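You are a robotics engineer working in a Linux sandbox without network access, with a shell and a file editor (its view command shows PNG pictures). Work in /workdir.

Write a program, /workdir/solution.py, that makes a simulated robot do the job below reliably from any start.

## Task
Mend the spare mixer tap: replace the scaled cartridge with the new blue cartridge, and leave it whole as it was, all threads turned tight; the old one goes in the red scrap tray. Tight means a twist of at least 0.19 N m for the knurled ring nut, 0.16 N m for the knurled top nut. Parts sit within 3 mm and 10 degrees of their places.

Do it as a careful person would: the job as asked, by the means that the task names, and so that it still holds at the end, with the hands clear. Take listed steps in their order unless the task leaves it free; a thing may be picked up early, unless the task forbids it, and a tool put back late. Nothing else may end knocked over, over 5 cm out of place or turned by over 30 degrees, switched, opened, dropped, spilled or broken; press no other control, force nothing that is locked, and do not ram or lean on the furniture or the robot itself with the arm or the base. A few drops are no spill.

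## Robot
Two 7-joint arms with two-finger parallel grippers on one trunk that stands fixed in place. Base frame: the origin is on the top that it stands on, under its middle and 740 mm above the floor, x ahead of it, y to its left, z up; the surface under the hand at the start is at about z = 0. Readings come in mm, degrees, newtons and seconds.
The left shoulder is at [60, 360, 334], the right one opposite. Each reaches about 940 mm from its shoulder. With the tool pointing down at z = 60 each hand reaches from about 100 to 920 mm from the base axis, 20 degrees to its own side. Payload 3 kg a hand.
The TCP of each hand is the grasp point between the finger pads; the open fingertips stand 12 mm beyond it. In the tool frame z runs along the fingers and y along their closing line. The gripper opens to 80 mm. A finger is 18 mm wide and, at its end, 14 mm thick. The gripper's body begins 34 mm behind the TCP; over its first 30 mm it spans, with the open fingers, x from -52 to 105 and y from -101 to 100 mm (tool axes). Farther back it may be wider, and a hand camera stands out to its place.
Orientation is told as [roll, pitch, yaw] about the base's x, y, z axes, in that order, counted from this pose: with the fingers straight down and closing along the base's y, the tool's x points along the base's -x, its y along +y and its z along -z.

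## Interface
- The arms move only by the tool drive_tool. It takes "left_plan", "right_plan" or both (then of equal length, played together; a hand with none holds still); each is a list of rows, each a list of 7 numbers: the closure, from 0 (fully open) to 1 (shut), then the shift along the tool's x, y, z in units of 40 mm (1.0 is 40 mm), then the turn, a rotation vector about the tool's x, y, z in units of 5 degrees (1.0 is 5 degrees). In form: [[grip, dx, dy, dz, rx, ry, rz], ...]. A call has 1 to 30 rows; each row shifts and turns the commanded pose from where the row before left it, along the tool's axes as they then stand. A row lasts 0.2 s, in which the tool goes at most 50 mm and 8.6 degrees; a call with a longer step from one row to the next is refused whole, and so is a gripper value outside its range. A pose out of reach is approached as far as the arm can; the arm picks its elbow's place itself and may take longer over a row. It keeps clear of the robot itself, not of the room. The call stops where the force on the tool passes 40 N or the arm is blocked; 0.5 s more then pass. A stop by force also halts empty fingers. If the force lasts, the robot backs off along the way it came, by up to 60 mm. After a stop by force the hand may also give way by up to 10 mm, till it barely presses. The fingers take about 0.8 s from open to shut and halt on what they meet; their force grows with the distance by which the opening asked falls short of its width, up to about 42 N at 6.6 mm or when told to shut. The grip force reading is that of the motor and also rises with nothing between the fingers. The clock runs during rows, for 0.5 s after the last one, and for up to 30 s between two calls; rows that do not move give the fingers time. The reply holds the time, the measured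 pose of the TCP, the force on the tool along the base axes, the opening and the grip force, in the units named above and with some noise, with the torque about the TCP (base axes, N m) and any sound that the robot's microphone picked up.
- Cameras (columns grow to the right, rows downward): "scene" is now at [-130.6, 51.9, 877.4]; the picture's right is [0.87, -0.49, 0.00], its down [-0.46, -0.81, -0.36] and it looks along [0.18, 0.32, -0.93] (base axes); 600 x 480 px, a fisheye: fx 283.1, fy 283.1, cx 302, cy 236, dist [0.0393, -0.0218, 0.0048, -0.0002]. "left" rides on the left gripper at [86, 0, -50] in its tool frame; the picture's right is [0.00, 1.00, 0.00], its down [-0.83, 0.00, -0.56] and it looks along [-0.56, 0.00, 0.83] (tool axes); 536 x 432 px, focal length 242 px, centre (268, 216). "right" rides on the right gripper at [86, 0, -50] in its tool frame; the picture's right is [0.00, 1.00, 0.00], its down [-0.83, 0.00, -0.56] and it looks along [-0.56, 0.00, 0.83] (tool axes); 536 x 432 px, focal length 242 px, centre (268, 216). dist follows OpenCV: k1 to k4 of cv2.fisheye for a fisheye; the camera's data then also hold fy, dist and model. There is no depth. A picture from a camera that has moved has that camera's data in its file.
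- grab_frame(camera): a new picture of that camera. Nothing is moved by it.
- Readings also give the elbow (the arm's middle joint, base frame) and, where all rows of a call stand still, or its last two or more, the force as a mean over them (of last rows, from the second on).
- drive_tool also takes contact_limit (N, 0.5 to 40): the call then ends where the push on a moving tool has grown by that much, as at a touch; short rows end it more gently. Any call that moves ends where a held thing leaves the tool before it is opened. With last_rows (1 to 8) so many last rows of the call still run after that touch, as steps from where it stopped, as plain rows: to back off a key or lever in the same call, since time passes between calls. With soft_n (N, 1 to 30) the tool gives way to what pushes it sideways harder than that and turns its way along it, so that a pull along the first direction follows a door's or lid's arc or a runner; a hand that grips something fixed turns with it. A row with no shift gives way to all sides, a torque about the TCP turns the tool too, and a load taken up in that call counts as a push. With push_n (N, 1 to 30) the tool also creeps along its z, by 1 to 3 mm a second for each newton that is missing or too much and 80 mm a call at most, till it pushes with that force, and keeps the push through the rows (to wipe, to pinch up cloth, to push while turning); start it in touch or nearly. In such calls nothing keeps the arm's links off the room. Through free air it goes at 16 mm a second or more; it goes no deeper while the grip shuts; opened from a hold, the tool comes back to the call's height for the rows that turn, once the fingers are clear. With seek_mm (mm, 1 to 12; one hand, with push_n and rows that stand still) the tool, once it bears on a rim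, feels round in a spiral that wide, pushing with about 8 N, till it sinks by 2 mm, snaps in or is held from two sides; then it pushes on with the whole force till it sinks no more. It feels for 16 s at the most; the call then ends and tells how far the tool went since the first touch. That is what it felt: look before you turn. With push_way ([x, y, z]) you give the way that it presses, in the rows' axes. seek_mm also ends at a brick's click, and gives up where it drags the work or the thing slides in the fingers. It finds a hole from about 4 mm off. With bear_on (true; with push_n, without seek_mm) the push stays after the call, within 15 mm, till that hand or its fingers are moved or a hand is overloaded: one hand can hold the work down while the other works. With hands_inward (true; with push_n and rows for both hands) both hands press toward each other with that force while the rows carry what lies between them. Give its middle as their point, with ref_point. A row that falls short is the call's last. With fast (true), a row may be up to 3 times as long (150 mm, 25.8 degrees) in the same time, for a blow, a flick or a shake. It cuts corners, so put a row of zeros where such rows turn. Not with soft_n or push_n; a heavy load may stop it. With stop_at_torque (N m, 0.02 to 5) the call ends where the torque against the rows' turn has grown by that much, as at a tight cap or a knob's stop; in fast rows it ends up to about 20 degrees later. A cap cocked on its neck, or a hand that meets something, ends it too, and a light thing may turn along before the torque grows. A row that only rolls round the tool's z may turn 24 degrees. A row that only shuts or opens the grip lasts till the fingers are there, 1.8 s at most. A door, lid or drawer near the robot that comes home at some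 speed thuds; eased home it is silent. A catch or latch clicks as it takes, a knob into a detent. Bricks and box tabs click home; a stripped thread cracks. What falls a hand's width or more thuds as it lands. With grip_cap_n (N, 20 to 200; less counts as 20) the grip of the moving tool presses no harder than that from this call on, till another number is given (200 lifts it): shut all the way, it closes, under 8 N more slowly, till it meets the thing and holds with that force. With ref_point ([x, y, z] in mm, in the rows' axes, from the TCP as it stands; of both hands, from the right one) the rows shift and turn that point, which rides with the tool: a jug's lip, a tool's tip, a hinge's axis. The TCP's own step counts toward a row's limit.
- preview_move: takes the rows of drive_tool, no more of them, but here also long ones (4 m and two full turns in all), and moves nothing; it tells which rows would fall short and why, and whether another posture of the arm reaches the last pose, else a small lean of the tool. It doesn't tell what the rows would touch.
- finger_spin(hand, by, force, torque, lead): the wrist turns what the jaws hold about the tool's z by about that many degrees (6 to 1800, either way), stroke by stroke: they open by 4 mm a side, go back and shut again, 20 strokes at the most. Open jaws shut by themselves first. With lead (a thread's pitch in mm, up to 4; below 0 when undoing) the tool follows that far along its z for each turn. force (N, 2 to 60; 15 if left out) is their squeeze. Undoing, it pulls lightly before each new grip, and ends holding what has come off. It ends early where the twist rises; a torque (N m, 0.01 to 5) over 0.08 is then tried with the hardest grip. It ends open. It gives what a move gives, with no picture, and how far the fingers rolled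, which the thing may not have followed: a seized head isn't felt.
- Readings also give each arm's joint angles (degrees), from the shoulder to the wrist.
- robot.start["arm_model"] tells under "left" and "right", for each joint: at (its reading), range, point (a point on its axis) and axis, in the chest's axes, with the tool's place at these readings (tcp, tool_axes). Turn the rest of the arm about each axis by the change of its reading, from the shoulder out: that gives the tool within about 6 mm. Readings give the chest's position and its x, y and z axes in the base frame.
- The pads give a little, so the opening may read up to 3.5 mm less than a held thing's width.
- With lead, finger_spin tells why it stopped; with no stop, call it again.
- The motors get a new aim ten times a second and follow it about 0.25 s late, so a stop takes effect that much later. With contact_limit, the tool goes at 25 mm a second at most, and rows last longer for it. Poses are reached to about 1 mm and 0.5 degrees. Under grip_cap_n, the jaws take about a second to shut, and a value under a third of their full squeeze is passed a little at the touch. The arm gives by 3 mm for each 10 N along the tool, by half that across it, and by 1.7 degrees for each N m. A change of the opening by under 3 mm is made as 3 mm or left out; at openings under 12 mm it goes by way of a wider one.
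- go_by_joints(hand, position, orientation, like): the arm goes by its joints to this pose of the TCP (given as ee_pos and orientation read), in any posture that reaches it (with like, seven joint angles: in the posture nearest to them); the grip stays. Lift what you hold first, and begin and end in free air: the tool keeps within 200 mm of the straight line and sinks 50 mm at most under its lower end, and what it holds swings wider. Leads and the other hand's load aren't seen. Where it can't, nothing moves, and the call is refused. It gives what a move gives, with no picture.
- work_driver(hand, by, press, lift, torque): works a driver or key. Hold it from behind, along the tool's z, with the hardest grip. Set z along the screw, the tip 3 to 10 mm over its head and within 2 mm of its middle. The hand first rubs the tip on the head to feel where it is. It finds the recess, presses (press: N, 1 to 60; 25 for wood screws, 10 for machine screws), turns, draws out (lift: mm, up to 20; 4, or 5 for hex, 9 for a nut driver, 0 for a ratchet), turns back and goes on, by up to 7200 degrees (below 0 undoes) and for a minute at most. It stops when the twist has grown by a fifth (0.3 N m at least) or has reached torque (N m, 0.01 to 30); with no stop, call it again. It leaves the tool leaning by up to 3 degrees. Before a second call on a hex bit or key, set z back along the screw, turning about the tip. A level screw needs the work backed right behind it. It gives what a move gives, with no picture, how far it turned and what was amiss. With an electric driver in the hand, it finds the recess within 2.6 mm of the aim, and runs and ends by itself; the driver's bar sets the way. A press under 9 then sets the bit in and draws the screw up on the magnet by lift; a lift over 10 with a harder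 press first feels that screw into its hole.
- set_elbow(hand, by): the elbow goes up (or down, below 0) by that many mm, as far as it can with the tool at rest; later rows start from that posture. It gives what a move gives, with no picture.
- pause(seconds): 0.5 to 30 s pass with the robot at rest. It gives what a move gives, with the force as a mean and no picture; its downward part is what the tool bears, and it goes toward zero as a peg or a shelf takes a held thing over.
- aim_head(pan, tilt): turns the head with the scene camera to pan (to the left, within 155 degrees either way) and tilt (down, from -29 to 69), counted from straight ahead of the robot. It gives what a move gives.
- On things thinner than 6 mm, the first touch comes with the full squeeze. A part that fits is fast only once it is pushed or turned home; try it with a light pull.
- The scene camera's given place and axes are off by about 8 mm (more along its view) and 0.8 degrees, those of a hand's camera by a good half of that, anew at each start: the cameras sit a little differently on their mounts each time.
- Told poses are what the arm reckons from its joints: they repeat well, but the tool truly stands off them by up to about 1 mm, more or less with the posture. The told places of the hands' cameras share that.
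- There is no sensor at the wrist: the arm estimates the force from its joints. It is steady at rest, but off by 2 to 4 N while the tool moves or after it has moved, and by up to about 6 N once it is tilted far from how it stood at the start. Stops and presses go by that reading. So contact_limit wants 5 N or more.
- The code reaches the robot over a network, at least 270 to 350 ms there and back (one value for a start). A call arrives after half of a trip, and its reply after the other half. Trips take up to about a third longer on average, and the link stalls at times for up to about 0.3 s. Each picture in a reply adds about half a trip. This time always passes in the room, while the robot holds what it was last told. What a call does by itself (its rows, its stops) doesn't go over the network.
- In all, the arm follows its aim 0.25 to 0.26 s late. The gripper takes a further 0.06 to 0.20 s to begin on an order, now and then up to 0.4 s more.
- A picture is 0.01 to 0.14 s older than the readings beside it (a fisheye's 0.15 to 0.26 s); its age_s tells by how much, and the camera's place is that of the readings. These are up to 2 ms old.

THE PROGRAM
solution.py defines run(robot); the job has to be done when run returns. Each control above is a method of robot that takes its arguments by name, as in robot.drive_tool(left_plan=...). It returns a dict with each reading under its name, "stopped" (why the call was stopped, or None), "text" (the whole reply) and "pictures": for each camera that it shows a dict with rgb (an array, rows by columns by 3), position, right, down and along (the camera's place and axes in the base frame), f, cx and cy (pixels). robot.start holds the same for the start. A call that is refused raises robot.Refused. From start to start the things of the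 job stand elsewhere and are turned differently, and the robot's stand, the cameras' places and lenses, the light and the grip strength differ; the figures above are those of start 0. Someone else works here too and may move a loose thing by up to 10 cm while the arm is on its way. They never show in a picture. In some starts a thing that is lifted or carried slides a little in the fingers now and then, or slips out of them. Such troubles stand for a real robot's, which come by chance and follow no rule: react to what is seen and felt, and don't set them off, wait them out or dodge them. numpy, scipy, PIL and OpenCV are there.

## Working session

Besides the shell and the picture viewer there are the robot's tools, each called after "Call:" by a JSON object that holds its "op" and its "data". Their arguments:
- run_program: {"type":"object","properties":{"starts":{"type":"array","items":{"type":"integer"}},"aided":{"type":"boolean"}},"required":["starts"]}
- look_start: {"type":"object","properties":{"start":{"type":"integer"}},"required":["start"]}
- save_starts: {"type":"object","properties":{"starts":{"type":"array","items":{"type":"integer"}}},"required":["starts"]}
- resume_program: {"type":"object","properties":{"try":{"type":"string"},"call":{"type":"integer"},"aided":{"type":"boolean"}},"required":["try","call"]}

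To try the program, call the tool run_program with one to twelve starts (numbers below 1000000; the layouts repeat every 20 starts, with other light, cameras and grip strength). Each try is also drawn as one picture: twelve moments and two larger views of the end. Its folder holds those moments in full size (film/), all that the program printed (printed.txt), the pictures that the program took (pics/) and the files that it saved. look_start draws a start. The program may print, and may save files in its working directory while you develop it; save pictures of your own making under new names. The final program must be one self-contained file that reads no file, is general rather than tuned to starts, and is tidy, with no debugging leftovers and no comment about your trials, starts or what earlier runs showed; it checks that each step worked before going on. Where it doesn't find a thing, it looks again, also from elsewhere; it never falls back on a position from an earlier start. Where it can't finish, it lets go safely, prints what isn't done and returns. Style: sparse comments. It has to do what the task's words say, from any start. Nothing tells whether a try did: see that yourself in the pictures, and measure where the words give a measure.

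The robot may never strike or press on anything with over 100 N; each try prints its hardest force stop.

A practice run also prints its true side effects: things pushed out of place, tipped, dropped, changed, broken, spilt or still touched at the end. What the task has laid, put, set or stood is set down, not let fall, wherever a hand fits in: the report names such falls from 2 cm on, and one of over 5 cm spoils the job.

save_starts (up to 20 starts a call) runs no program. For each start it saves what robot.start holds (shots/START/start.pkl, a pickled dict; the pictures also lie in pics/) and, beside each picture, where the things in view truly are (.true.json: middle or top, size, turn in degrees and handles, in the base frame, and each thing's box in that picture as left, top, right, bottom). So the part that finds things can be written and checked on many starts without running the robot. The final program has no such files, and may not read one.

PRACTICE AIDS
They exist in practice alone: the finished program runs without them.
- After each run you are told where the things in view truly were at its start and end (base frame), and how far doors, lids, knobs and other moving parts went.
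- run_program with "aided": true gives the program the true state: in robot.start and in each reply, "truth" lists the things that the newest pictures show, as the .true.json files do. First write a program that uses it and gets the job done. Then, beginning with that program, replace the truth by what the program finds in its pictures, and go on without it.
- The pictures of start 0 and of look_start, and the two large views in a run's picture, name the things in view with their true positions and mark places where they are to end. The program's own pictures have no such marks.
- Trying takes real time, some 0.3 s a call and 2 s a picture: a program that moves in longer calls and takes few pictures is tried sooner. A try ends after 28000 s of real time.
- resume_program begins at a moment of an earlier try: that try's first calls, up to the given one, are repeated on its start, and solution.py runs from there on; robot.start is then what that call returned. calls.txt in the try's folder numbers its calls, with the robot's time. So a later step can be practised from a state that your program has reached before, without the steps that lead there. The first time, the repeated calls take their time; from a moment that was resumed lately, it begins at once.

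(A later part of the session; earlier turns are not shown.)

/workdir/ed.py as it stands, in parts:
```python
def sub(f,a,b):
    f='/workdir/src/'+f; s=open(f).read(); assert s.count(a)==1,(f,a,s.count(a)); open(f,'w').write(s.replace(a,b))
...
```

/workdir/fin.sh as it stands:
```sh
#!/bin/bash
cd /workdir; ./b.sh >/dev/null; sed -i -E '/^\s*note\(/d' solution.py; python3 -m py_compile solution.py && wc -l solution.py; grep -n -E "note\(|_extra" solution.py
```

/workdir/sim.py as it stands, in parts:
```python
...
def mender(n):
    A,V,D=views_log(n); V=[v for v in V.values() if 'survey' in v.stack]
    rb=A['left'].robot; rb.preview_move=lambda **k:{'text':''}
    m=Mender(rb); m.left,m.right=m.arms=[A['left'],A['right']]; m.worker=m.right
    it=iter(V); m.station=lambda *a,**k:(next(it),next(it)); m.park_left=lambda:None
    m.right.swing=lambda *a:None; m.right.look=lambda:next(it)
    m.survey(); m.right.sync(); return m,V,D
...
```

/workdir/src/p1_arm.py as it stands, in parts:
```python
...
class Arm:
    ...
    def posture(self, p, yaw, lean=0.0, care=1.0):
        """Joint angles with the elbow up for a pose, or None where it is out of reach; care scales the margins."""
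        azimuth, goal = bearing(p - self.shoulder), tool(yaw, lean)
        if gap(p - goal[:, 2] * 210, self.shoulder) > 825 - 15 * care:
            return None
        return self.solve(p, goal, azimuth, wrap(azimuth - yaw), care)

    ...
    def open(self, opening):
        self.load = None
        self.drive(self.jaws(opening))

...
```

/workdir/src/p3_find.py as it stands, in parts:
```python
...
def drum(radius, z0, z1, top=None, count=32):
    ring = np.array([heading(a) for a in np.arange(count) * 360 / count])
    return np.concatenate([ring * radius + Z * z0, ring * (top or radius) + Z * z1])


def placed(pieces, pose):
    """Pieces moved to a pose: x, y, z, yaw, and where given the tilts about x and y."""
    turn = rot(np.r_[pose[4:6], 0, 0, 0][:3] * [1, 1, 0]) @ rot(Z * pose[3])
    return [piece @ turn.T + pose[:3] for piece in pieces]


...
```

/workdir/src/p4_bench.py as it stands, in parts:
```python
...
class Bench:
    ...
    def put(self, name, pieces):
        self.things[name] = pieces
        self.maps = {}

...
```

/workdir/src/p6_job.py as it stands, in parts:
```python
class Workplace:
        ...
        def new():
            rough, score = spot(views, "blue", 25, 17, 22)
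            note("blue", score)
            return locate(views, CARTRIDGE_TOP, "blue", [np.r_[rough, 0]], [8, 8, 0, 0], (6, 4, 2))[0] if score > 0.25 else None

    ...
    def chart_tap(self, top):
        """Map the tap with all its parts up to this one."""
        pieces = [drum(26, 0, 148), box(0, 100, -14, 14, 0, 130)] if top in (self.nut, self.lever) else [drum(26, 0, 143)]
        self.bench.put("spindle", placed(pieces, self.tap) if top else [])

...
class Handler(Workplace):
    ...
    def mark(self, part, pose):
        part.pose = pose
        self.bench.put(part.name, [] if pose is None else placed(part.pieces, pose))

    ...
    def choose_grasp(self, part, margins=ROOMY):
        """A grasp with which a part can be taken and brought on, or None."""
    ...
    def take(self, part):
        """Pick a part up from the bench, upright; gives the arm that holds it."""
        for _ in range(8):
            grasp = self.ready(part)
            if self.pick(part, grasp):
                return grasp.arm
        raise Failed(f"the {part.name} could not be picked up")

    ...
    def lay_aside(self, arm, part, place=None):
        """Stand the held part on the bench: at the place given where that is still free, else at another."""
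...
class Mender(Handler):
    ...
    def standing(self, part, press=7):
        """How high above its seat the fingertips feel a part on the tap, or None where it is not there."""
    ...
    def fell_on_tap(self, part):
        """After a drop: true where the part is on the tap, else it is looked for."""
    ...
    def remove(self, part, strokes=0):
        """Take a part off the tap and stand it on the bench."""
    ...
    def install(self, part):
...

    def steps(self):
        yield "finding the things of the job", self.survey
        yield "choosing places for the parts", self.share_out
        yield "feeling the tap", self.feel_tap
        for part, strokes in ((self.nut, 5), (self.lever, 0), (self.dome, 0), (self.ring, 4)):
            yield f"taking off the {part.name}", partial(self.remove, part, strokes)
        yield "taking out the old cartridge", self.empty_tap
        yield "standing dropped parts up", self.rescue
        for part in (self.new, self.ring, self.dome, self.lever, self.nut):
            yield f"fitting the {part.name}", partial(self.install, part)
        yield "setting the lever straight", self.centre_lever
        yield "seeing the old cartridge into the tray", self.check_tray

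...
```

```bash
cd /workdir && cat src/p4_bench.py src/dev1.py src/dev2.py
```

```text
FINGERS = 30


def hand_points(opening):
    """Points on the underside of the fingers (the first FINGERS), the palm, the camera and the wrist, in tool axes."""
    fingers = [[x, side * (opening / 2 + y), z] for x in (-10, 0, 10) for side in (-1, 1)
               for y, z in ((0, 12), (7, 12), (14, 12), (20, -8), (29, -20))]
    palm = [[x, y, z] for x, z in ((-32, -52), (-21, -34), (0, -34), (21, -34), (32, -52)) for y in np.linspace(-103, 103, 19)]
    cameras = [[x, y, z] for x, z in ((-53, -43), (-42, -43), (45, -70), (60, -65), (74, -56), (86, -48), (98, -50), (111, -66))
               for y in (-17, 0, 17)]
    wrist = [heading(a) * r - Z * z for a in range(0, 360, 20) for r, z in ((48, 100), (65, 170), (70, 250))]
    return np.array(fingers + palm + cameras + wrist, float)


def stereo(first, second):
    """Points on the edges that two pictures, taken side by side, both show."""
    (place, axes), (other, _) = first.pose, second.pose
    right = unit(other - place)
    down = unit(np.cross(axes[:, 2], right))
    rays = np.dstack([(np.indices(first.size).T - first.centre) / first.f, np.ones(first.size[::-1])])
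    rays = rays @ [right, down, np.cross(right, down)]
    pictures, good = [], True
    for view in (first, second):
        pixels = view.project(view.pose[0] + rays * 100)
        picture = np.clip((view.sample(view.log, pixels) - np.median(view.log)) * 90 + 150, 0, 255)
        pictures.append(np.pad(picture.astype(np.uint8), ((0, 0), (64, 0), (0, 0))))
        good &= cv2.erode(view.sample(view.clear, pixels), np.ones((9, 9))) > 0.99
    shift = cv2.StereoSGBM_create(0, 64, 5, 600, 2400, 1, 31, 15, 80, 1).compute(*pictures)[:, 64:] / 16
    slope = ndimage.gaussian_filter(pictures[0][:, 64:].astype(np.float32), (1.2, 1.2, 0), order=(0, 1, 0))
    good &= (shift > 5) & (np.abs(slope).max(2) > 2) & (np.arange(first.size[0]) - shift > 6)
    points = place + rays[good] * (first.f * np.linalg.norm(other - place) / shift[good, None])
    return points[(points[:, 2] > -15) & (cKDTree(first.body).query(points)[0] > 110)]


class Bench:
    """Heights of what stands on the bench: known things, what stereo pairs show, and all that hides the bare bench."""

    LOW, HIGH, CELL, LAYER = np.array([-100.0, -560.0]), np.array([750.0, 860.0]), 5.0, 10.0

    def __init__(self):
        self.shape = ((self.HIGH - self.LOW) / self.CELL).astype(int)
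        self.xy = np.moveaxis(np.indices(self.shape), 0, -1) * self.CELL + self.LOW
        self.votes, self.solid = np.zeros((2, 30, *self.shape), np.float32)
        self.things, self.maps = {}, {}
        self.seen = self.tall = np.zeros(self.shape, np.float32)

    def cells(self, points):
        return tuple(np.moveaxis(np.clip(np.round((points[..., :2] - self.LOW) / self.CELL).astype(int), 0, self.shape - 1), -1, 0))

    def widen(self, image, margin):
        return cv2.dilate(image, (disc(margin / self.CELL) > 0).astype(np.uint8))

    def measure(self, first, second):
        points = stereo(first, second)
        points = points[((points[:, :2] > self.LOW) & (points[:, :2] < self.HIGH)).all(1)]
        layers = np.clip(np.round(points[:, 2] / self.LAYER), 0, len(self.solid) - 1).astype(int)
        np.add.at(self.solid, (layers, *self.cells(points)), ((points - first.pose[0]) ** 2).sum(1) / first.f ** 2)

    def carve(self, view):
        bare = view.bare.astype(np.float32)
        weight = 0.4 if np.mean(view.rgb[view.bare].max(1, initial=0) > 240) > 0.1 else 1.0
        place, axes = view.pose
        K = np.array([[view.f, 0, view.centre[0]], [0, view.f, view.centre[1]], [0, 0, 1]])
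        for layer, votes in enumerate(self.votes):
            corner = at(self.LOW, layer * self.LAYER) - place
            if corner[2] < -60:
                warp = K @ axes.T @ np.array([Y * self.CELL, X * self.CELL, corner]).T
                ahead = (self.xy - place[:2]) @ axes[:2, 2] + corner[2] * axes[2, 2] > 30
                seen = cv2.warpPerspective(bare, warp, tuple(self.shape[::-1]), flags=cv2.INTER_LINEAR | cv2.WARP_INVERSE_MAP)
                votes += weight * ahead * (seen > 0.9)

    def footprint(self, piece):
        cells = (piece[:, 1::-1] - self.LOW[::-1]) / self.CELL
        mask = np.zeros(self.shape, np.uint8)
        return cv2.fillConvexPoly(mask, cv2.convexHull(np.round(cells * 16).astype(np.int32)), 1, shift=4)

    def conclude(self, feet):
        """Work out the heights of all that was seen, apart from the known things and the arms' feet."""
        for foot in feet:
            self.put(str(foot), [piece + at(foot, 0) for piece in FOOT])
            self.votes[2:, np.linalg.norm(self.xy - foot[:2], axis=2) < 190] = 1
        known = np.max([self.footprint(piece) for pieces in self.things.values() for piece in pieces], axis=0)
        carved = np.cumprod(self.votes < 1, axis=0).sum(0) * self.LAYER * (1 - self.widen(known, 25))
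        solid = (ndimage.uniform_filter(self.solid, 3) > 5.5) & (self.solid > 10)
        tops = ((solid.T * np.arange(1, len(solid) + 1)).T.max(0) * self.LAYER * (1 - self.widen(known, 12))).astype(np.float32)
        near = self.widen(tops, 20)
        self.seen = np.maximum(np.where(near > 0, np.minimum(carved, near + 10), carved), tops * (tops > 50)).astype(np.float32)
        self.tall = self.widen(tops * (self.xy[..., 0] > 150), 30)
        self.maps = {}

    def put(self, name, pieces):
        self.things[name] = pieces
        self.maps = {}

    def heights(self, margin, *without):
        """The height of what stands within margin of each cell; a margin below 0 discounts the blur of what was seen."""
        if (margin, without) not in self.maps:
            heights = self.seen if margin > 0 else np.maximum(-self.widen(-self.seen, -margin) - 10, 0)
            for name, pieces in self.things.items():
                for piece in pieces if name not in without else []:
                    heights = np.maximum(heights, self.footprint(piece) * np.float32(piece[:, 2].max()))
            self.maps[margin, without] = self.widen(heights, max(margin, 0))
        return self.maps[margin, without]

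    def under(self, points, margin, *without):
        return self.heights(margin, *without)[self.cells(points)]

    def headroom(self, points):
        """The least height of each set of points above the tall things round the bench."""
        return np.min(points[..., 2] - self.tall[self.cells(points)], axis=-1)

    def room(self, points, margin, *without):
        """The least height of each set of points above what stands within margin of them."""
        under = self.under(points, margin, *without)
        return np.min(points[..., 2] - np.where(under > 0, under, -12.0), axis=-1, initial=np.inf)


FOOT = [drum(85, 0, 300), box(-160, 0, -100, 100, 0, 140)]
TRAY_SHELL = [box(-57.5, 57.5, -47.5, 47.5, 0, 4)] + [box(x, x, -47.5, 47.5, 0, 25) for x in (-55, 55)] + [
    box(-57.5, 57.5, y, y, 0, 25) for y in (-45, 45)]
TAP = BOARD + [box(-3, 23, -70, 70, 0, 12), drum(27, 0, 96)]
SPOUT = [box(25, 75, -10.5, 10.5, 45, 76), box(75, 146, -10.5, 10.5, 45, 82)]


import pickle, sys, traceback
np.set_printoptions(suppress=True, precision=2, linewidth=200)
NAMES = ('blue cartridge', 'lever', 'dome', 'top nut', 'ring nut', 'scaled', 'red scrap tray', 'old cartridge')
class Rec:
    def __init__(s, robot):
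        s.r, s.start, s.Refused, s.log = robot, robot.start, robot.Refused, []
    def __getattr__(s, name):
        fn = getattr(s.r, name)
        def call(**kw):
            f, st = sys._getframe(1), []
            while f and f.f_code.co_name != 'run':
                n = f.f_code.co_name
                if 'part' in f.f_locals and hasattr(f.f_locals['part'], 'name'): n += ':' + f.f_locals['part'].name
                st.append(n); f = f.f_back
            e = dict(call=name, kw=kw, stack=st[::-1]); s.log.append(e)
            r = fn(**kw)
            e['reply'] = {k: v for k, v in r.items() if k != 'pictures'}
            if name == 'grab_frame':
                p = dict(r['pictures'][kw['camera']]); p['rgb'] = cv2.imencode('.png', np.asarray(p['rgb']))[1]; e['pic'] = p
                e['mount'] = JOB[0].arms[kw['camera'] == 'right'].mount.copy()
            return r
        return call
JOB = []
_init, _run = Mender.__init__, run
def _new(self, robot):
    JOB.append(self); _init(self, robot)
Mender.__init__ = _new
def run(robot):
    rec = Rec(robot)
    try:
        _run(rec)
    except Exception:
        print(traceback.format_exc()[-900:])
    j = JOB[0]
    pickle.dump(dict(log=rec.log, start={k: v for k, v in robot.start.items() if k != 'pictures'},
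                     state={k: getattr(j, k, None) for k in ('tap', 'axis', 'tray')}, heights=j.bench.heights(1), seen=j.bench.seen, tall=j.bench.tall, things=j.bench.things), open('log.pkl', 'wb'))


TN = {'top nut': 'knurled top nut', 'lever': 'loose chrome lever', 'dome': 'chrome dome', 'ring nut': 'knurled ring nut', 'old cartridge': 'scaled cartridge', 'new cartridge': 'blue cartridge'}
NOTES = []
def _truth(name):
    for e in reversed(JOB[0].robot.log):
        if e['call'] == 'grab_frame':
            return next((t for t in e['reply'].get('truth', []) if t['name'] == name), None)
def _foot(part):
    t = _truth(TN[part.name])
    if not t: return None
    c = np.array(t['centre'], float)
    if part.name == 'lever': c -= heading(t['yaw'] + 180) * 40
    if 'cartridge' in part.name: c -= heading(t['yaw'] - 90) * 1.5
    return c, t['yaw'], t['tilt']
def _extra(r): return ' | '.join(l for l in r['text'].split('\n') if l and not l.startswith(('left_', 'right_', 'chest', 'head', 'clock', 'left joints', 'right joints', 'stops so')))
def note(kind, *a):
    f = lambda x: np.round(np.array(x, float), 1)
    if kind == 'spy':
        part, views, found = a; t = _foot(part)
        s = f"{part.name} v{len(views)} " + ' '.join(f"{e[0]:.2f}p{e[2]}" + (f"e{f((e[1][:2] - t[0][:2]))}" if t else '') for e in found[:3]) + (f" moved{gap(t[0], part.pose):.0f} tilt{t[2]}" if t else ' notruth')
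    elif kind in ('bar', 'lug'):
        part, views, pose, share = a; t = _foot(part)
        s = f"{pose[3]:.0f} err {wrap(pose[3] - t[1] - (180 if kind == 'bar' else -90)) if t else 999:.0f} {share:.2f}"
    elif kind in ('hold', 'carry', 'dropped'):
        part, arm = a; txt = _extra(arm.reply) if kind == 'dropped' else ''
        View(JOB[0].robot.grab_frame(camera=arm.side)["pictures"][arm.side], arm); t = _foot(part)
        s = f"{part.name} {arm.side[0]} at{f(arm.p)} lean{arm.lean:.0f} w{arm.opening:.1f} " + (f"inhand{f(arm.R.T @ (t[0] - arm.p))} tilt{t[2]} " if t else '') + txt
    elif kind == 'down':
        part, arm, p = a; s = f"{part.name} {arm.p[2] - p[2]:.1f}"
    elif kind in ('lower', 'seek', 'press'):
        part, arm = a; s = f"{part.name} h{arm.p[2] - part.hang - part.rest:.1f} d{f(arm.p[:2] - JOB[0].axis[:2])} F{f(arm.reply[arm.side + '_wrist_force'])} " + (_extra(arm.reply) if kind != 'lower' else '')
    elif kind == 'tray':
        views, pose, old, score, share = a; t = _truth('red scrap tray') or _truth('mend scrap')
        s = f"v{len(views)} shift{gap(pose, old):.0f} err{f(pose[:2] - t['centre'][:2]) if t else ''} {score:.2f} {share:.2f}"
    else:
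        s = ' '.join(str(np.round(x, 2)) if not isinstance(x, str) else x for x in a)
    NOTES.append(f"{len(JOB[0].robot.log)} {kind} {s}")
    open('notes.txt', 'w').write('\n'.join(NOTES) + '\n')
```

```bash
cd /workdir && cat t49.py; echo ------; cat t48.py; echo ------; cat off.py; echo -----; cat sim.py; grep -n "^BOARD" -A3 src/*.py; ls runs | tail -60 | tr '\n' ' '
```

```text
from off import *
ims=[]
for f in ('g1.pkl','g2.pkl'):
  for n,(xs,ys,G,H) in pickle.load(open(f,'rb')).items():
    im=cv2.applyColorMap(np.clip(H*255/300,0,255).astype(np.uint8),cv2.COLORMAP_BONE)[...,::-1].copy()//2+60; im[H==0]=255
    im=cv2.resize(im[::-1,::-1],None,fx=4,fy=4,interpolation=cv2.INTER_NEAREST)
    px=lambda x,y:(int((860-y)/5*4),int((750-x)/5*4))
    for x in range(0,701,100): cv2.putText(im,str(x),px(x,620),0,0.4,(0,0,0))
    for y in range(-400,601,100): cv2.putText(im,str(y),px(-60,y),0,0.4,(0,0,0))
    for i,x in enumerate(xs):
        for j,y in enumerate(ys):
            if G[i,j]: cv2.circle(im,px(x,y),5,[None,(0,200,0),(230,180,0),(255,0,0)][G[i,j]],-1)
    ims.append(im[130:,180:-240])
mont(ims,2,0.9)
------
from sim import *
out={}
for n in sys.argv[2:]:
    m,V,D=mender(n); m.right.aim_p=np.array([300.,100,300])
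    m.use=lambda a:a; m.reaches=lambda arm,p,yaw,lean=0: arm.posture(p,yaw,lean) is not None
    m.chart_tap(m.ring); m.mark(m.new,None); m.bench.put('scrap',placed([drum(20,0,78)],m.tray))
    part=m.ring; xs=np.arange(0,521,20); ys=np.arange(-200,541,20); G=np.zeros((len(xs),len(ys)),int); t=time.time()
    m.left.posture=lambda *a,**k:None if 0 else Arm.posture(m.left,*a,**k)
    for i,x in enumerate(xs):
        for j,y in enumerate(ys):
            p=np.array([x,y,0.])
            if m.bench.under(p,20,'spout',part.name)>0 and not (np.hypot(x,y)>62 and np.hypot(x,y)<120): continue
            if gap(p,m.left.shoulder)<150 or np.hypot(x,y)<100: G[i,j]=3; continue
            part.pose=np.r_[p,0]; part.grasp=None; part.hold=part.usual
            G[i,j]=3
            for k,mg in ((1,m.ROOMY[-1:]),(2,m.NARROW[-1:])):
                ok=False
                for arm in (m.right,m.left):
                    for lean in (0,15,-15,30,-30,42):
                        spots=[(part.target(yaw),yaw,b) for yaw in np.arange(0,360,15) for b in m.ways_out(part,yaw)]
                        if m.grasps(arm,part,spots,[lean],mg): ok=True;break
                    if ok:break
                if ok: G[i,j]=k;break
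    print(n,time.time()-t); out[n]=(xs,ys,G,m.bench.heights(1))
pickle.dump(out,open(sys.argv[1],'wb'))
------
"""offline helpers"""
import pickle,glob,json,sys,time,os
import numpy as np,cv2
exec(''.join(open(f).read() for f in sorted(glob.glob('/workdir/src/p[0-9]*.py'))))
def loadpic(f):
    j=json.load(open(f[:-4]+'.json')); j['rgb']=cv2.imread(f)[...,::-1].copy(); return j
class Rb: pass
def arms_of(start,d):
    r=Rb(); r.start=dict(start); r.start['pictures']={s:loadpic(f'{d}/pics/000_{s}.png') for s in ('left','right')}
    A={s:Arm(r,s) for s in ('left','right')}
    for a in A.values(): a.pair=list(A.values())
    return A
def survey(d):
    D=pickle.load(open(d+'/data.pkl','rb')); A=arms_of(D['start'],d); V=[]
    for s in D['shots']:
        [a.read(s['reply']) for a in A.values()]; v=View(s['pic'],A[s['side']]); v.tag=s['tag']; v.reply=s['reply']; V.append(v)
    return A,V,D['truth']
SURV=sorted(glob.glob('/workdir/runs/019_*')+glob.glob('/workdir/runs/020_*'))
def mont(ims,cols,sc=1,out='/workdir/v/a.png'):
    ims=[cv2.resize(np.ascontiguousarray(i),None,fx=sc,fy=sc,interpolation=cv2.INTER_AREA if sc<1 else cv2.INTER_CUBIC) for i in ims]
    h=max(i.shape[0] for i in ims);w=max(i.shape[1] for i in ims)
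    M=np.zeros((-(-len(ims)//cols)*h,cols*w,3),np.uint8)
    for k,i in enumerate(ims): M[k//cols*h:k//cols*h+i.shape[0],k%cols*w:k%cols*w+i.shape[1]]=i
    cv2.imwrite(out,M[...,::-1])
def draw(v,pieces,sc=3,box_=None,col=(0,255,0),im=None,pad=25):
    e,s,w,n=trace(v,pieces,2)
    if im is None: im=cv2.resize(v.rgb,None,fx=sc,fy=sc,interpolation=cv2.INTER_CUBIC)
    for p in w: cv2.circle(im,tuple(np.round((p+0.5)*sc-0.5).astype(int)),1 if sc>3 else 0,col,-1)
    if box_ is None: return im
    c=(w.min(0)+w.max(0))/2 if len(w) else v.size/2
    return cv2.getRectSubPix(im,(box_[0]*sc,box_[1]*sc),tuple(map(float,c*sc)))
import lg
def views_log(n):
    """-> arms, dict(index->View), D ; views carry .stack, .truth, .mount"""
    d,D=lg.load(n); A=arms_of(D['start'],d); V={}
    for i,e in enumerate(D['log']):
        r=e.get('reply')
        if not r: continue
        if 'left_ee_pos' in r:
            for a in A.values(): a.read(r)
        if 'pic' in e:
            p=dict(e['pic']); p['rgb']=cv2.imdecode(p['rgb'],1)
            v=View(p,A[e['kw']['camera']]); v.stack='/'.join(e['stack']); v.truth={t['name']:t for t in r.get('truth',[])}; v.mount=e['mount']; v.i=i
            V[i]=v; v.arm.mount=e['mount']
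    return A,V,D
-----
"""offline Mender built from a survey log (previews always pass)"""
from off import *
import off
off.note=lambda *a:None
def mender(n):
    A,V,D=views_log(n); V=[v for v in V.values() if 'survey' in v.stack]
    rb=A['left'].robot; rb.preview_move=lambda **k:{'text':''}
    m=Mender(rb); m.left,m.right=m.arms=[A['left'],A['right']]; m.worker=m.right
    it=iter(V); m.station=lambda *a,**k:(next(it),next(it)); m.park_left=lambda:None
    m.right.swing=lambda *a:None; m.right.look=lambda:next(it)
    m.survey(); m.right.sync(); return m,V,D
def col(H):
    im=cv2.applyColorMap(np.clip(H*255/300,0,255).astype(np.uint8),cv2.COLORMAP_TURBO)[...,::-1].copy(); im[H==0]=255
    return im[::-1,::-1][:,20:-10]
if __name__=='__main__':
    ims=[]
    for n in sys.argv[1:]:
        t=time.time(); m,V,D=mender(n); t1=time.time(); m.share_out(); print(n,round(t1-t,1),round(time.time()-t1,1),{p.name:(np.round(v[0][:2]),v[1]) for p,v in m.places.items()})
        try:
            m.ring.lie(180); print('  tumble',m.free_place(m.right,m.ring,[0,-33,11,48]))
        except Failed as e: print(e)
        ims.append(col(m.bench.heights(1)))
    mont(ims,3,1.9)
src/p3_find.py:148:BOARD = [box(-54.6, 73.6, -49.7, 49.7, 0, 16.9)]
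src/p3_find.py-149-BAR = np.array([[x, side * y, z] for x, y in ((20, 11), (93, 8.7), (97.3, 4.7)) for side in (-1, 1) for z in (10,)], float)
src/p3_find.py-150-TRAY = [np.concatenate([drum(9, 0, 25, count=12) + [x, y, 0] for x in (-48.5, 48.5) for y in (-38.5, 38.5)])]
src/p3_find.py-151-MOUNT_DOUBT = [2.6, 2.6, 6.0, 0.35, 0.35, 0.35]
051_start1026 051_start1043 051_start1044 051_start1045 051_start1046 051_start1049 051_start1051 051_start1052 051_start1054 051_start1056 051_start1057 051_start1059 052_start1060 052_start1062 052_start1064 052_start1067 052_start1068 052_start1070 052_start1073 052_start1075 052_start1078 052_start1082 052_start1087 052_start1093 053_start200 053_start201 053_start202 053_start203 053_start204 053_start205 053_start206 053_start207 053_start208 053_start209 053_start210 053_start211 054_start1100 054_start1102 054_start1107 054_start1108 054_start1112 054_start1113 054_start1114 054_start1115 054_start1116 054_start1117 054_start1118 054_start1119 055_start212 055_start213 055_start214 055_start215 055_start216 055_start217 055_start218 055_start219 055_start220 055_start221 055_start222 055_start223 
```

```bash
cd /workdir && cat src/p1_arm.py
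```

```text
"""Mend the mixer tap: take it apart, swap the cartridge, and screw it together again."""
from collections import namedtuple
from contextlib import suppress
from functools import partial
from itertools import islice, product

import cv2
import numpy as np
from scipy import ndimage
from scipy.signal import fftconvolve
from scipy.spatial import cKDTree
from scipy.spatial.transform import Rotation

X, Y, Z = np.eye(3)
FLIP = np.diag([-1.0, 1.0, -1.0])


class Failed(Exception):
    """A step that could not be done."""


class Dropped(Failed):
    """The held part has left the fingers."""


def rot(vector):
    """Rotation matrix of a rotation vector in degrees."""
    return cv2.Rodrigues(np.radians(np.asarray(vector, float)))[0]


def rotvec(matrix):
    return Rotation.from_matrix(matrix).as_rotvec(degrees=True)


def tool(yaw, lean=0.0):
    """Tool axes: fingers down, leant about the closing line (camera up), then turned."""
    return rot(Z * yaw) @ rot(Y * lean) @ FLIP


def wrap(angle, period=360.0):
    return (angle + period / 2) % period - period / 2


def bearing(vector):
    return float(np.degrees(np.arctan2(vector[1], vector[0])))


def heading(angle):
    return np.array([np.cos(np.radians(angle)), np.sin(np.radians(angle)), 0.0])


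def unit(vector):
    return vector / np.linalg.norm(vector, axis=-1, keepdims=True)


def at(point, z):
    return np.array([point[0], point[1], z], float)


def gap(a, b):
    return float(np.hypot(a[0] - b[0], a[1] - b[1]))


class Arm:
    """One arm: its readings, its commanded pose, its kinematics and its plain moves."""

    def __init__(self, robot, side):
        self.robot, self.side = robot, side
        model = robot.start["arm_model"][side]
        self.chest = np.array(robot.start["chest position"], float)
        self.model = {key: np.array(model[key], float) for key in ("at", "range", "point", "axis", "tcp", "tool_axes")}
        self.shoulder = self.chest + self.model["point"][0]
        self.sense = np.sign(self.model["axis"][0][2])
        self.read(robot.start)
        self.sync()
        self.closure = 0.0
        self.mount = np.zeros(6)
        self.pair = [self]
        self.load = None

    def read(self, reply):
        def get(name):
            return np.array(reply[f"{self.side}_{name}"], float)
        self.reply = reply
        self.p = get("ee_pos")
        self.R = Rotation.from_euler("xyz", get("orientation"), degrees=True).as_matrix() @ FLIP
        self.q = get("joint angles")
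        self.opening = float(get("opening"))
        return reply

    def sync(self):
        self.aim_p, self.aim_R = self.p.copy(), self.R.copy()

    @property
    def yaw(self):
        return bearing(self.aim_R[:, 1]) - 90

    @property
    def lean(self):
        return float(np.degrees(np.arcsin(np.clip(self.aim_R[2, 0], -1, 1))))

    def chain(self, q):
        R, t, axes, points = np.eye(3), self.chest, [], []
        for axis, point, angle in zip(self.model["axis"], self.model["point"], q - self.model["at"]):
            axes.append(R @ axis)
            points.append(R @ point + t)
            step = rot(axis * angle)
            R, t = R @ step, t + R @ (point - step @ point)
        return R @ self.model["tcp"] + t, R @ self.model["tool_axes"].T, np.array(axes), np.array(points)

    def outline(self):
        """Points along the arm from its foot to its forearm."""
        joints = self.chain(self.q)[3]
        ends = [at(self.shoulder, 40), joints[1], joints[2], joints[3], joints[4]]
        return np.concatenate([np.linspace(a, b, 8) for a, b in zip(ends, ends[1:])])

    def forearm(self, p, R):
        """Points under the bulging end of the forearm, with the tool at one place or at each of many."""
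        side = unit(np.cross(unit((p - self.shoulder) * [1, 1, 0]) - Z, R[:, 2]))
        ahead = np.cross(R[:, 2], side)
        middle = p - R[:, 2] * 210 - ahead * 88
        points = [middle + side * y + ahead * x - Z * z for y in (-70, -20, 30, 80, 130) for x, z in ((-50, 35), (0, 58), (50, 35))]
        return np.stack(points + [middle + side * y + ahead * 130 - Z * 45 for y in (-50, 0, 80)], -2)

    def cramped(self, p):
        """How much the arm lacks of easy room by the mast and the other shoulder, with the tool at one place or at each of many."""
        toward = unit((p - self.shoulder) * [1, 1, 0])
        beside = np.cross(Z, toward)
        mast = (130 - np.abs(beside @ self.shoulder)) * (toward @ self.shoulder < 0)
        shoulder = 90 - np.linalg.norm((p - toward * 88 + beside * 130 - self.shoulder * [1, -1, 1])[..., :2], axis=-1)
        return np.maximum(np.maximum(mast, 3 * shoulder), 0)

    def posture(self, p, yaw, lean=0.0, care=1.0):
        """Joint angles with the elbow up for a pose, or None where it is out of reach; care scales the margins."""
        azimuth, goal = bearing(p - self.shoulder), tool(yaw, lean)
        if gap(p - goal[:, 2] * 210, self.shoulder) > 825 - 15 * care:
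            return None
        return self.solve(p, goal, azimuth, wrap(azimuth - yaw), care)

    def solve(self, p, goal, azimuth, twist, care):
        q = np.array([azimuth * self.sense, 15, 0, 110, 0, 55, twist * self.sense])
        free = [0, 1, 3, 4, 5, 6]
        for _ in range(30):
            tcp, R, axes, points = self.chain(q)
            error = np.r_[(p - tcp) / 300, cv2.Rodrigues(goal @ R.T)[0].ravel()]
            if np.abs(error).max() < 2e-3:
                low, high = self.model["range"].T
                q[6] = wrap(q[6] - (low[6] + high[6]) / 2) + (low[6] + high[6]) / 2
                room = np.minimum(q - low, high - q) - care * np.array([6, 4, 0, 1.5, 6, 6, 20])
                # No picture shows the room to the right of the robot, so that elbow must not stand out.
                tucked = self.side == "left" or points[3, 1] > self.shoulder[1] - 75 + 15 * care
                return q if room.min() > 0 and q[3] > 25 + 10 * care and tucked else None
            J = np.c_[np.cross(axes, tcp - points) / 300, axes][free].T
            q[free] += np.clip(np.degrees(np.linalg.solve(J.T @ J + 1e-4 * np.eye(6), J.T @ error)), -25, 25)
        return None

    def check_load(self):
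        part = self.load
        if part and self.opening < part.width / 2:
            print(f"The {part.name} slipped out of the fingers.")
            part.pose, part.fallen, self.load = np.r_[at(self.p, 0), 0], True, None
            self.drive(self.still(2))
            if self.opening > 3:
                # The jaws have caught it by a thinner piece: let go only where it stands.
                self.feel(at(self.p, 20), 3, 7)
                self.open(part.width + 14)
            raise Dropped(f"the {part.name} was dropped")

    def drive(self, rows, **options):
        """Play rows; false where the robot stopped on the way."""
        for first in range(0, len(rows), 30):
            batch = [[float(v) for v in row] for row in rows[first:first + 30]]
            self.read(self.robot.drive_tool(**{f"{self.side}_plan": batch}, **options))
            for row in batch:
                self.aim_p = self.aim_p + self.aim_R @ row[1:4] * 40
                self.aim_R = self.aim_R @ rot(np.array(row[4:]) * 5)
            if self.reply["stopped"] or "push_n" in options or np.linalg.norm(self.aim_p - self.p) > 8:
                self.sync()
            self.check_load()
            if self.reply["stopped"]:
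                return False
        return True

    def rows(self, poses, step=45.0):
        """Rows that lead from the commanded pose through the given ones."""
        p, R, rows = self.aim_p, self.aim_R, []
        for goal_p, goal_R in poses:
            turn, shift = rotvec(R.T @ goal_R), goal_p - p
            only_roll = np.linalg.norm(shift) < 1e-3 and np.abs(turn[:2]).max() < 0.05
            if only_roll:
                turn[:2] = shift[:] = 0
            count = int(np.ceil(max(np.linalg.norm(shift) / step, np.linalg.norm(turn) / (23 if only_roll else 8.2)) - 1e-4))
            for i in range(count):
                rows.append([self.closure, *((R @ rot(turn * i / count)).T @ shift / count / 40), *(turn / count / 5)])
            p, R = goal_p, goal_R
        return rows

    def move(self, p, yaw=None, lean=None, step=45.0, **options):
        R = tool(self.yaw if yaw is None else yaw, self.lean if lean is None else lean)
        return self.drive(self.rows([(np.array(p, float), R)], step), **options)

    def settle(self, p, R, first=()):
        """Go to a pose in free air, by the rows first where given, and work off what the arm lacks of it."""
        for _ in range(3):
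            self.drive((first or self.rows([(p, R)])) + self.still(3))
            if np.linalg.norm(self.p - p) < 0.6 and np.linalg.norm(rotvec(self.R.T @ R)) < 0.6:
                break
            self.sync()
            first = ()

    def roll(self, angle, advance=0.0, step=23.0):
        """Rows that turn the tool about its own axis and follow a thread."""
        count = int(abs(angle) / step) + 1
        return [[self.closure, 0, 0, advance / count / 40, 0, 0, angle / count / 5]] * count

    def feel(self, p, step=1.5, limit=6.0):
        """Go gently toward p; true where something was touched on the way."""
        return not self.move(p, step=step, contact_limit=limit)

    def thrust(self, way, step=45.0, **options):
        """Go so far along the fingers; false where the robot stopped on the way."""
        return self.drive(self.rows([(self.aim_p + self.aim_R[:, 2] * way, self.aim_R)], step), **options)

    def push(self, rows, force, **options):
        """Play rows while pressing straight down."""
        return self.drive(rows, push_n=force, push_way=(self.aim_R.T @ -Z).tolist(), **options)

    def still(self, count=1):
        return [[self.closure, 0, 0, 0, 0, 0, 0]] * count

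    def jaws(self, opening):
        """The row that opens or shuts the fingers."""
        self.closure = float(np.clip(1 - opening / 80, 0, 1))
        return self.still()

    def open(self, opening):
        self.load = None
        self.drive(self.jaws(opening))

    def can(self, poses):
        """Whether the robot expects to get through these poses, clear of itself."""
        p, R, rows = self.aim_p, self.aim_R, []
        for goal_p, goal_R in poses[:-2][::len(poses) // 26 + 1] + poses[-2:]:
            rows.append([self.closure, *map(float, R.T @ (goal_p - p) / 40), *map(float, rotvec(R.T @ goal_R) / 5)])
            p, R = goal_p, goal_R
        return "fall short" not in self.robot.preview_move(**{f"{self.side}_plan": rows})["text"]

    def take_posture(self, q):
        p, R = self.chain(np.array(q, float))[:2]
        angles = Rotation.from_matrix(R @ FLIP).as_euler("xyz", degrees=True)
        self.read(self.robot.go_by_joints(hand=self.side, position=p.tolist(), orientation=angles.tolist(),
                                          like=[float(v) for v in q]))
        self.sync()
        self.check_load()

    def route(self, p, yaw, lean, turn_at=None):
        """Poses round the shoulder to a goal; the wrist turns at that share of the way, or else all along it."""
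        q = self.posture(p, yaw, lean, 0.25)
        if q is None:
            raise Failed("a pose is out of reach")
        first, last = (np.array([bearing(end - self.shoulder), gap(end, self.shoulder), end[2]]) for end in (self.aim_p, p))
        sweep, tip = last[0] - first[0], lean - self.lean
        turn = (self.q[6] - q[6]) * self.sense
        turn += wrap(yaw - self.yaw - sweep - turn)
        count = int(max(gap(self.aim_p, p), abs(np.radians(sweep)) * last[1]) / 40) + 1
        if turn_at is None:
            shares = [(way, way) for way in np.linspace(0, 1, max(count, int(np.hypot(turn + sweep, tip) / 8) + 1) + 1)]
        else:
            ways, split = np.linspace(0, 1, count + 1), round(turn_at * count)
            turns = np.linspace(0, 1, int(np.hypot(turn, tip) / (22 if abs(lean) + abs(tip) < 1 else 8)) + 2)
            shares = [(way, 0) for way in ways[:split]] + [(ways[split], t) for t in turns] + [(way, 1) for way in ways[split + 1:]]
        poses = []
        for way, turned in shares:
            azimuth, radius, z = first + (last - first) * way
            poses.append((at(self.shoulder + heading(azimuth) * radius, z),
                          tool(self.yaw + sweep * way + turn * turned, self.lean + tip * turned)))
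        return poses

    def follow(self, poses):
        """Go through poses, slowly where the elbow has to give way to the robot itself."""
        step = 20 if self.cramped(self.p) or self.cramped(poses[-1][0]) else 49
        if not self.drive(self.rows(poses, step)):
            return False
        if 4 <= np.linalg.norm(self.p - poses[-1][0]) < 15:
            self.settle(*poses[-1])
        return np.linalg.norm(self.p - poses[-1][0]) < 4

    def retrace(self, poses):
        """Go back along the poses that the arm has just followed part of the way."""
        off = [np.linalg.norm(p - self.p) + np.linalg.norm(rotvec(self.R.T @ R)) for p, R in poses]
        self.follow(poses[:max(int(np.argmin(off)), 1)][::-1])

    def swing(self, p, yaw, lean, height):
        """Go to a pose, all the way at this height at least."""
        poses = min(self.route(p, yaw, lean), self.route(p, yaw, lean, 0), key=len)
        return self.follow([(at(q, max(q[2], height)), R) for q, R in poses] + [(p, tool(yaw, lean))])

    def look(self):
        self.drive(self.still())
        return View(self.robot.grab_frame(camera=self.side)["pictures"][self.side], self)
```

```bash
cd /workdir && python3 - <<'E'
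from PIL import Image
import glob
fs=sorted(glob.glob('runs/055_start220/pics/*_right.png'))[-12:]
print(fs)
W,H=536,432
im=Image.new('RGB',(W*4,H*3))
for i,f in enumerate(fs): im.paste(Image.open(f),((i%4)*W,(i//4)*H))
im.resize((W*3,int(H*2.25))).save('/tmp/m220.png')
E
```

```text
['runs/055_start220/pics/476_right.png', 'runs/055_start220/pics/483_right.png', 'runs/055_start220/pics/489_right.png', 'runs/055_start220/pics/495_right.png', 'runs/055_start220/pics/501_right.png', 'runs/055_start220/pics/508_right.png', 'runs/055_start220/pics/515_right.png', 'runs/055_start220/pics/521_right.png', 'runs/055_start220/pics/528_right.png', 'runs/055_start220/pics/533_right.png', 'runs/055_start220/pics/539_right.png', 'runs/055_start220/pics/544_right.png']
```

View /tmp/m220.png

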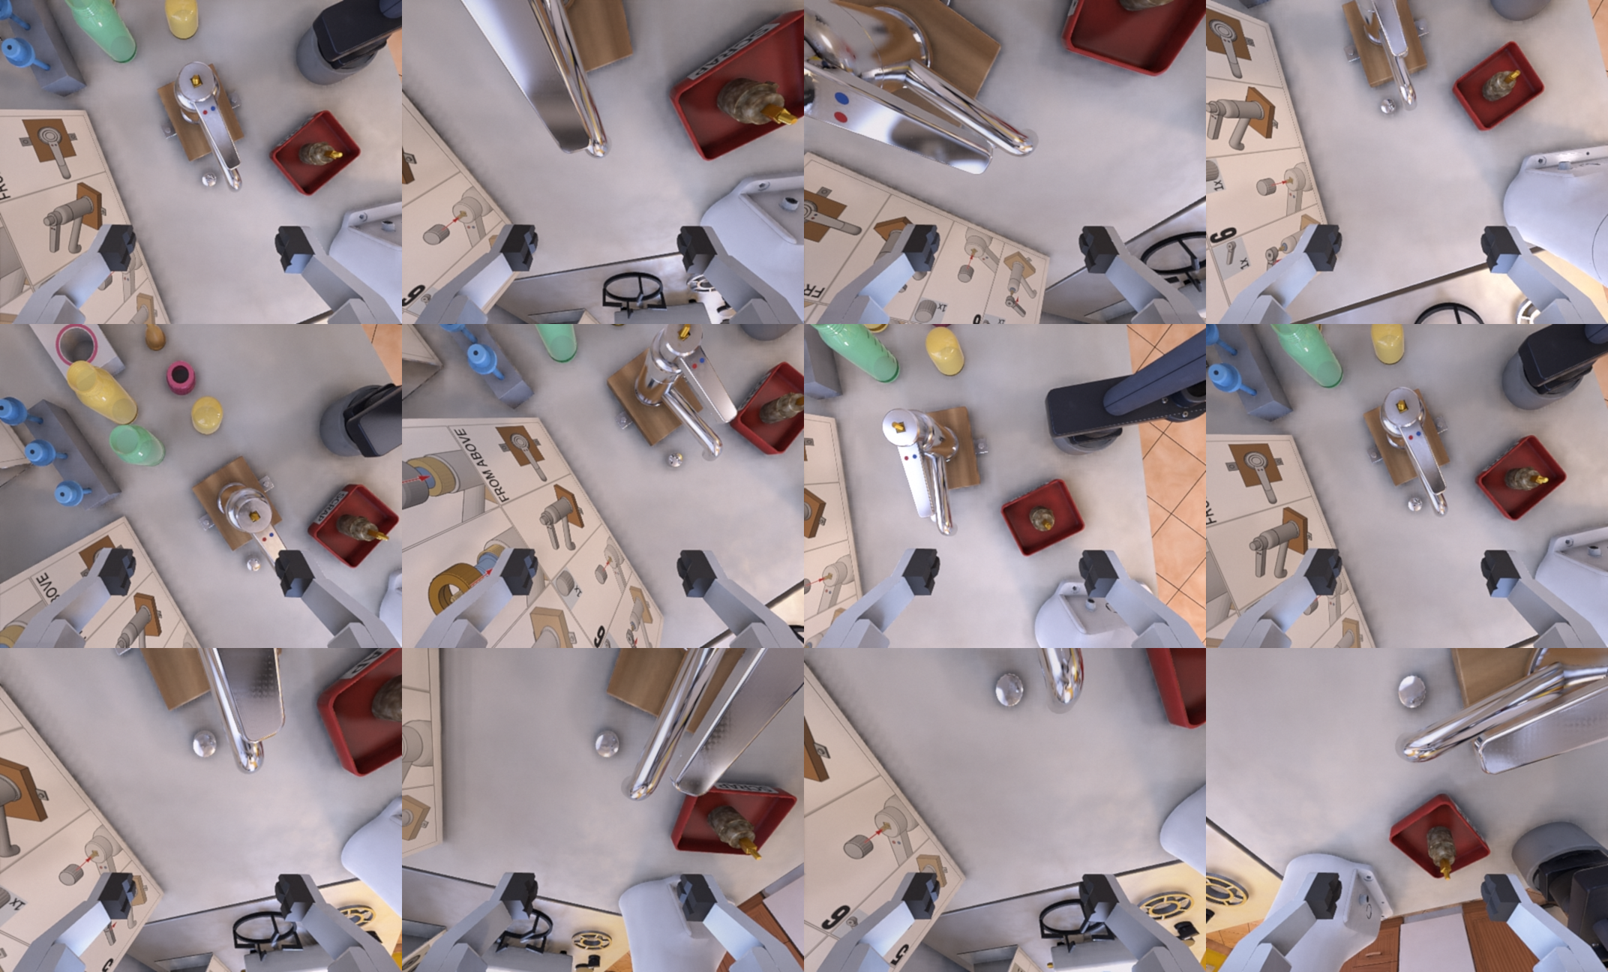

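```bash
cd /workdir && cat lg.py | head -20; cat > t61.py <<'E'
from sim import *
m,V,D=mender('054_start1100'); m.right.aim_p=np.array([300.,100,300])
print(m.tap,m.tray)
m.use=lambda a:a; m.reaches=lambda arm,p,yaw,lean=0: arm.posture(p,yaw,lean) is not None
m.mark(m.new,None); m.bench.put('scrap',placed([drum(20,0,78)],m.tray))
part=m.nut
for top in (m.lever,m.dome,m.ring):
  m.chart_tap(top)
  for pos in ([264,111],[262,111],[267,111]):
    part.pose=np.r_[pos,0,0.]; part.grasp=None; part.hold=part.usual
    out=[]
    for part.hold in part.holds[0]:
      for mg in (m.ROOMY,m.NARROW):
        t=time.time(); g=m.choose_grasp(part,mg); out.append(g and (g.arm.side,)+g[1:])
    print(top.name,pos,out)
E
python3 t61.py
```

```text
"""lg.py RUNDIR [from to] [filter]: compact call log"""
import sys,pickle,glob,numpy as np,re
np.set_printoptions(suppress=True,precision=1,linewidth=200)
def load(n):
    d=sorted(glob.glob(f'/workdir/runs/*{n}*'))[-1] if not n.startswith('/') else n
    return d,pickle.load(open(d+'/log.pkl','rb'))
SH={'blue cartridge':'new','loose chrome lever':'lev','chrome dome':'dome','knurled top nut':'nut','red scrap tray':'tray','knurled ring nut':'ring'}
def short(n):
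    return SH.get(n) or ('ring' if 'ring' in n and 'nut' in n else 'old' if 'cartridge' in n else None)
def extra(r): return ' | '.join(l for l in r['text'].split('\n') if l and not l.startswith(('left_','right_','chest','head','clock','left joints','right joints','stops so')))
def line(i,e,tr=True):
    r=e.get('reply',{}); st='/'.join(s for s in e['stack'] if s not in('mend','drive','<listcomp>','<genexpr>','call'))[-62:]
    if e['call']=='grab_frame':
        return f"{i} LOOK {st} "+(' '.join(f"{short(t['name'])}{np.array(t['centre']).astype(int)}y{t['yaw']:.0f}t{t['tilt']}" for t in r.get('truth',[]) if short(t['name']) and 'centre' in t) if tr else '')
    if e['call']=='preview_move': return f"{i} prev {st} {'NO' if 'fall short' in r['text'] else 'ok'}"
    s='left' if 'left_plan' in e['kw'] or e['kw'].get('hand')=='left' else 'right'
    if 'clock' not in r: return f"{i} {e['call']} {st} refused"
    g=lambda k:np.array(r[f'{s}_{k}'])
    return f"{i} {r['clock']:.0f}s {s[0]} {st} {g('ee_pos')} y{g('orientation')[2]:.0f} w{g('opening'):.1f} F{np.round(g('wrist_force')).astype(int)} T{g('torque')[2]:.2f} {'STOP ' if r['stopped'] else ''}{extra(r)[:110]}"
if __name__=='__main__':
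[232.4  -4.5   0.1  89.9] [ 87.1 139.5   0.   17.1]
lever [264, 111] [None, None, None, None, None, None]
lever [262, 111] [None, None, None, None, None, None]
lever [267, 111] [None, None, None, ('right', np.float64(352.5), 30, 0, 8), None, ('right', np.float64(180.0), -30, 0, 8)]
dome [264, 111] [None, ('right', np.float64(0.0), 30, 0, 8), None, ('right', np.float64(7.5), 15, 0, 8), None, None]
dome [262, 111] [None, None, None, ('right', np.float64(7.5), 15, 0, 8), None, None]
dome [267, 111] [None, ('right', np.float64(7.5), 30, 0, 8), None, ('right', np.float64(7.5), 15, 0, 8), None, ('right', np.float64(180.0), -30, 0, 8)]
ring nut [264, 111] [None, ('right', np.float64(0.0), 30, 0, 8), None, ('right', np.float64(7.5), 15, 0, 8), None, None]
ring nut [262, 111] [None, None, None, ('right', np.float64(7.5), 15, 0, 8), None, None]
ring nut [267, 111] [None, ('right', np.float64(7.5), 30, 0, 8), None, ('right', np.float64(7.5), 15, 0, 8), None, ('right', np.float64(180.0), -30, 0, 8)]
```

```bash
cd /workdir && cat ed.py src/x12.py src/x9.py && cat > e23.py <<'E'
from ed import sub
f='src/p6_job.py'
sub(f,'''    def steps(self):
''','''    def fit_nut(self):
        """Fit the top nut; where the lever keeps the hand from it, that comes off again till the nut stands in the open."""
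        nut, lever = self.nut, self.lever
        try:
            return self.install(nut)
        except Failed:
            if self.worker.load or self.standing(nut) is not None:
                raise
        self.remove(lever)
        try:
            arm = self.take(nut)
            self.chart_tap(lever)
            self.lay_aside(arm, nut)
        except Dropped:
            self.fell_on_tap(nut)
        self.chart_tap(self.dome)
        self.install(lever)
        self.install(nut)

    def steps(self):
''')
sub(f,'''        for part in (self.new, self.ring, self.dome, self.lever, self.nut):
            yield f"fitting the {part.name}", partial(self.install, part)
''','''        for part in (self.new, self.ring, self.dome, self.lever):
            yield f"fitting the {part.name}", partial(self.install, part)
        yield "fitting the top nut", self.fit_nut
''')
E
python3 e23.py && ./fin.sh
```

```text
def sub(f,a,b):
    f='/workdir/src/'+f; s=open(f).read(); assert s.count(a)==1,(f,a,s.count(a)); open(f,'w').write(s.replace(a,b))
def cut(f,a,b,new):
    f='/workdir/src/'+f; s=open(f).read(); assert s.count(a)==1,(f,a,s.count(a)); i=s.index(a); j=s.index(b,i+1); open(f,'w').write(s[:i]+new+s[j:])


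STATE = {'n': 0, 'armed': None, 'rng': None}
_drive, _hold = Arm.drive, Handler.hold
def _hold2(self, arm, part, pose):
    _hold(self, arm, part, pose)
    if STATE['rng'] is None: STATE['rng'] = np.random.default_rng(int(abs(self.tap[0] * 1e6)))
    stack = [f.name for f in traceback.extract_stack()]
    p = 0.9 if part in (self.old, self.nut) and not STATE.get(part.name) else 0.35 if 'install' in stack else 0.0
    STATE['armed'] = part if STATE['n'] < 4 and 'ready' not in stack and STATE['rng'].random() < p else None
Handler.hold = _hold2
def _slip(self, rows, **o):
    part = self.load
    if part and part is STATE['armed'] and 'follow' in [f.name for f in traceback.extract_stack()] and len(rows) > 1:
        STATE['armed'] = None; STATE['n'] += 1; STATE[part.name] = 1
        k = int(STATE['rng'].integers(1, min(len(rows), 4) + 1))
        rows = [list(r) for r in rows[:k]] + [[self.closure, 0, 0, 0, 0, 0, 0]]
        rows[-1][0] = 1 - (part.width + 10) / 80
        self.load = None
        _drive(self, rows, **o)
        self.load = part
        return _drive(self, self.jaws(0))
    return _drive(self, rows, **o)
Arm.drive = _slip


SLIPS = {'top nut': 1, 'lever': 1, 'dome': 1, 'ring nut': 1, 'old cartridge': 1, 'new cartridge': 1}
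_drive = Arm.drive
def _slip(self, rows, **o):
    part = self.load
    stack = [f.name for f in traceback.extract_stack()]
    if part and SLIPS.get(part.name) and 'follow' in stack and len(rows) > 3 and 'ready' not in stack and not part.pitch:
        SLIPS[part.name] -= 1
        rng = np.random.default_rng(int(abs(JOB[0].tap[0] * 1000)) + len(JOB[0].robot.log))
        k = int(rng.integers(3, min(len(rows), 9) + 1))
        rows = [list(r) for r in rows[:k]]
        for r in rows[-2:]: r[0] = 1 - (part.width + 10) / 80
        self.load = None
        _drive(self, rows, **o)
        self.load = part
        return _drive(self, self.jaws(0))
    return _drive(self, rows, **o)
Arm.drive = _slip
def _try(self, part, fn):
    try:
        fn(); note("OK", part.name, str(_foot(part)))
    except Failed as e:
        note("FAIL", part.name, str(e), str(part.pose), str(_foot(part)))
        if self.worker.load: self.worker.open(80)
        self.worker.move(at(self.worker.aim_p, 200))
        return False
    return True
def _steps(self):
    def job():
        self.survey(); self.share_out(); self.feel_tap()
        lost = [part for part, strokes in ((self.nut, 5), (self.lever, 0), (self.dome, 0), (self.ring, 4)) if not _try(self, part, lambda: self.remove(part, strokes))]
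        _try(self, self.old, self.scrap)
        for part in (self.ring, self.dome, self.lever, self.nut):
            if part not in lost: _try(self, part, lambda: self.lay_aside(self.take(part), part))
        _try(self, self.new, lambda: self.install(self.new))
    yield "test", job
Mender.steps = _stepsTraceback (most recent call last):
  File "/workdir/e23.py", line 3, in <module>
    sub(f,'''    def steps(self):
    ~~~^^^^^^^^^^^^^^^^^^^^^^^^^^
    ''','''    def fit_nut(self):
    ^^^^^^^^^^^^^^^^^^^^^^^^^^^^^
    ...<18 lines>...
        def steps(self):
        ^^^^^^^^^^^^^^^^
    ''')
    ^^^^
  File "/workdir/ed.py", line 2, in sub
    f='/workdir/src/'+f; s=open(f).read(); assert s.count(a)==1,(f,a,s.count(a)); open(f,'w').write(s.replace(a,b))
                           ~~~~^^^
FileNotFoundError: [Errno 2] No such file or directory: '/workdir/src/src/p6_job.py'
```

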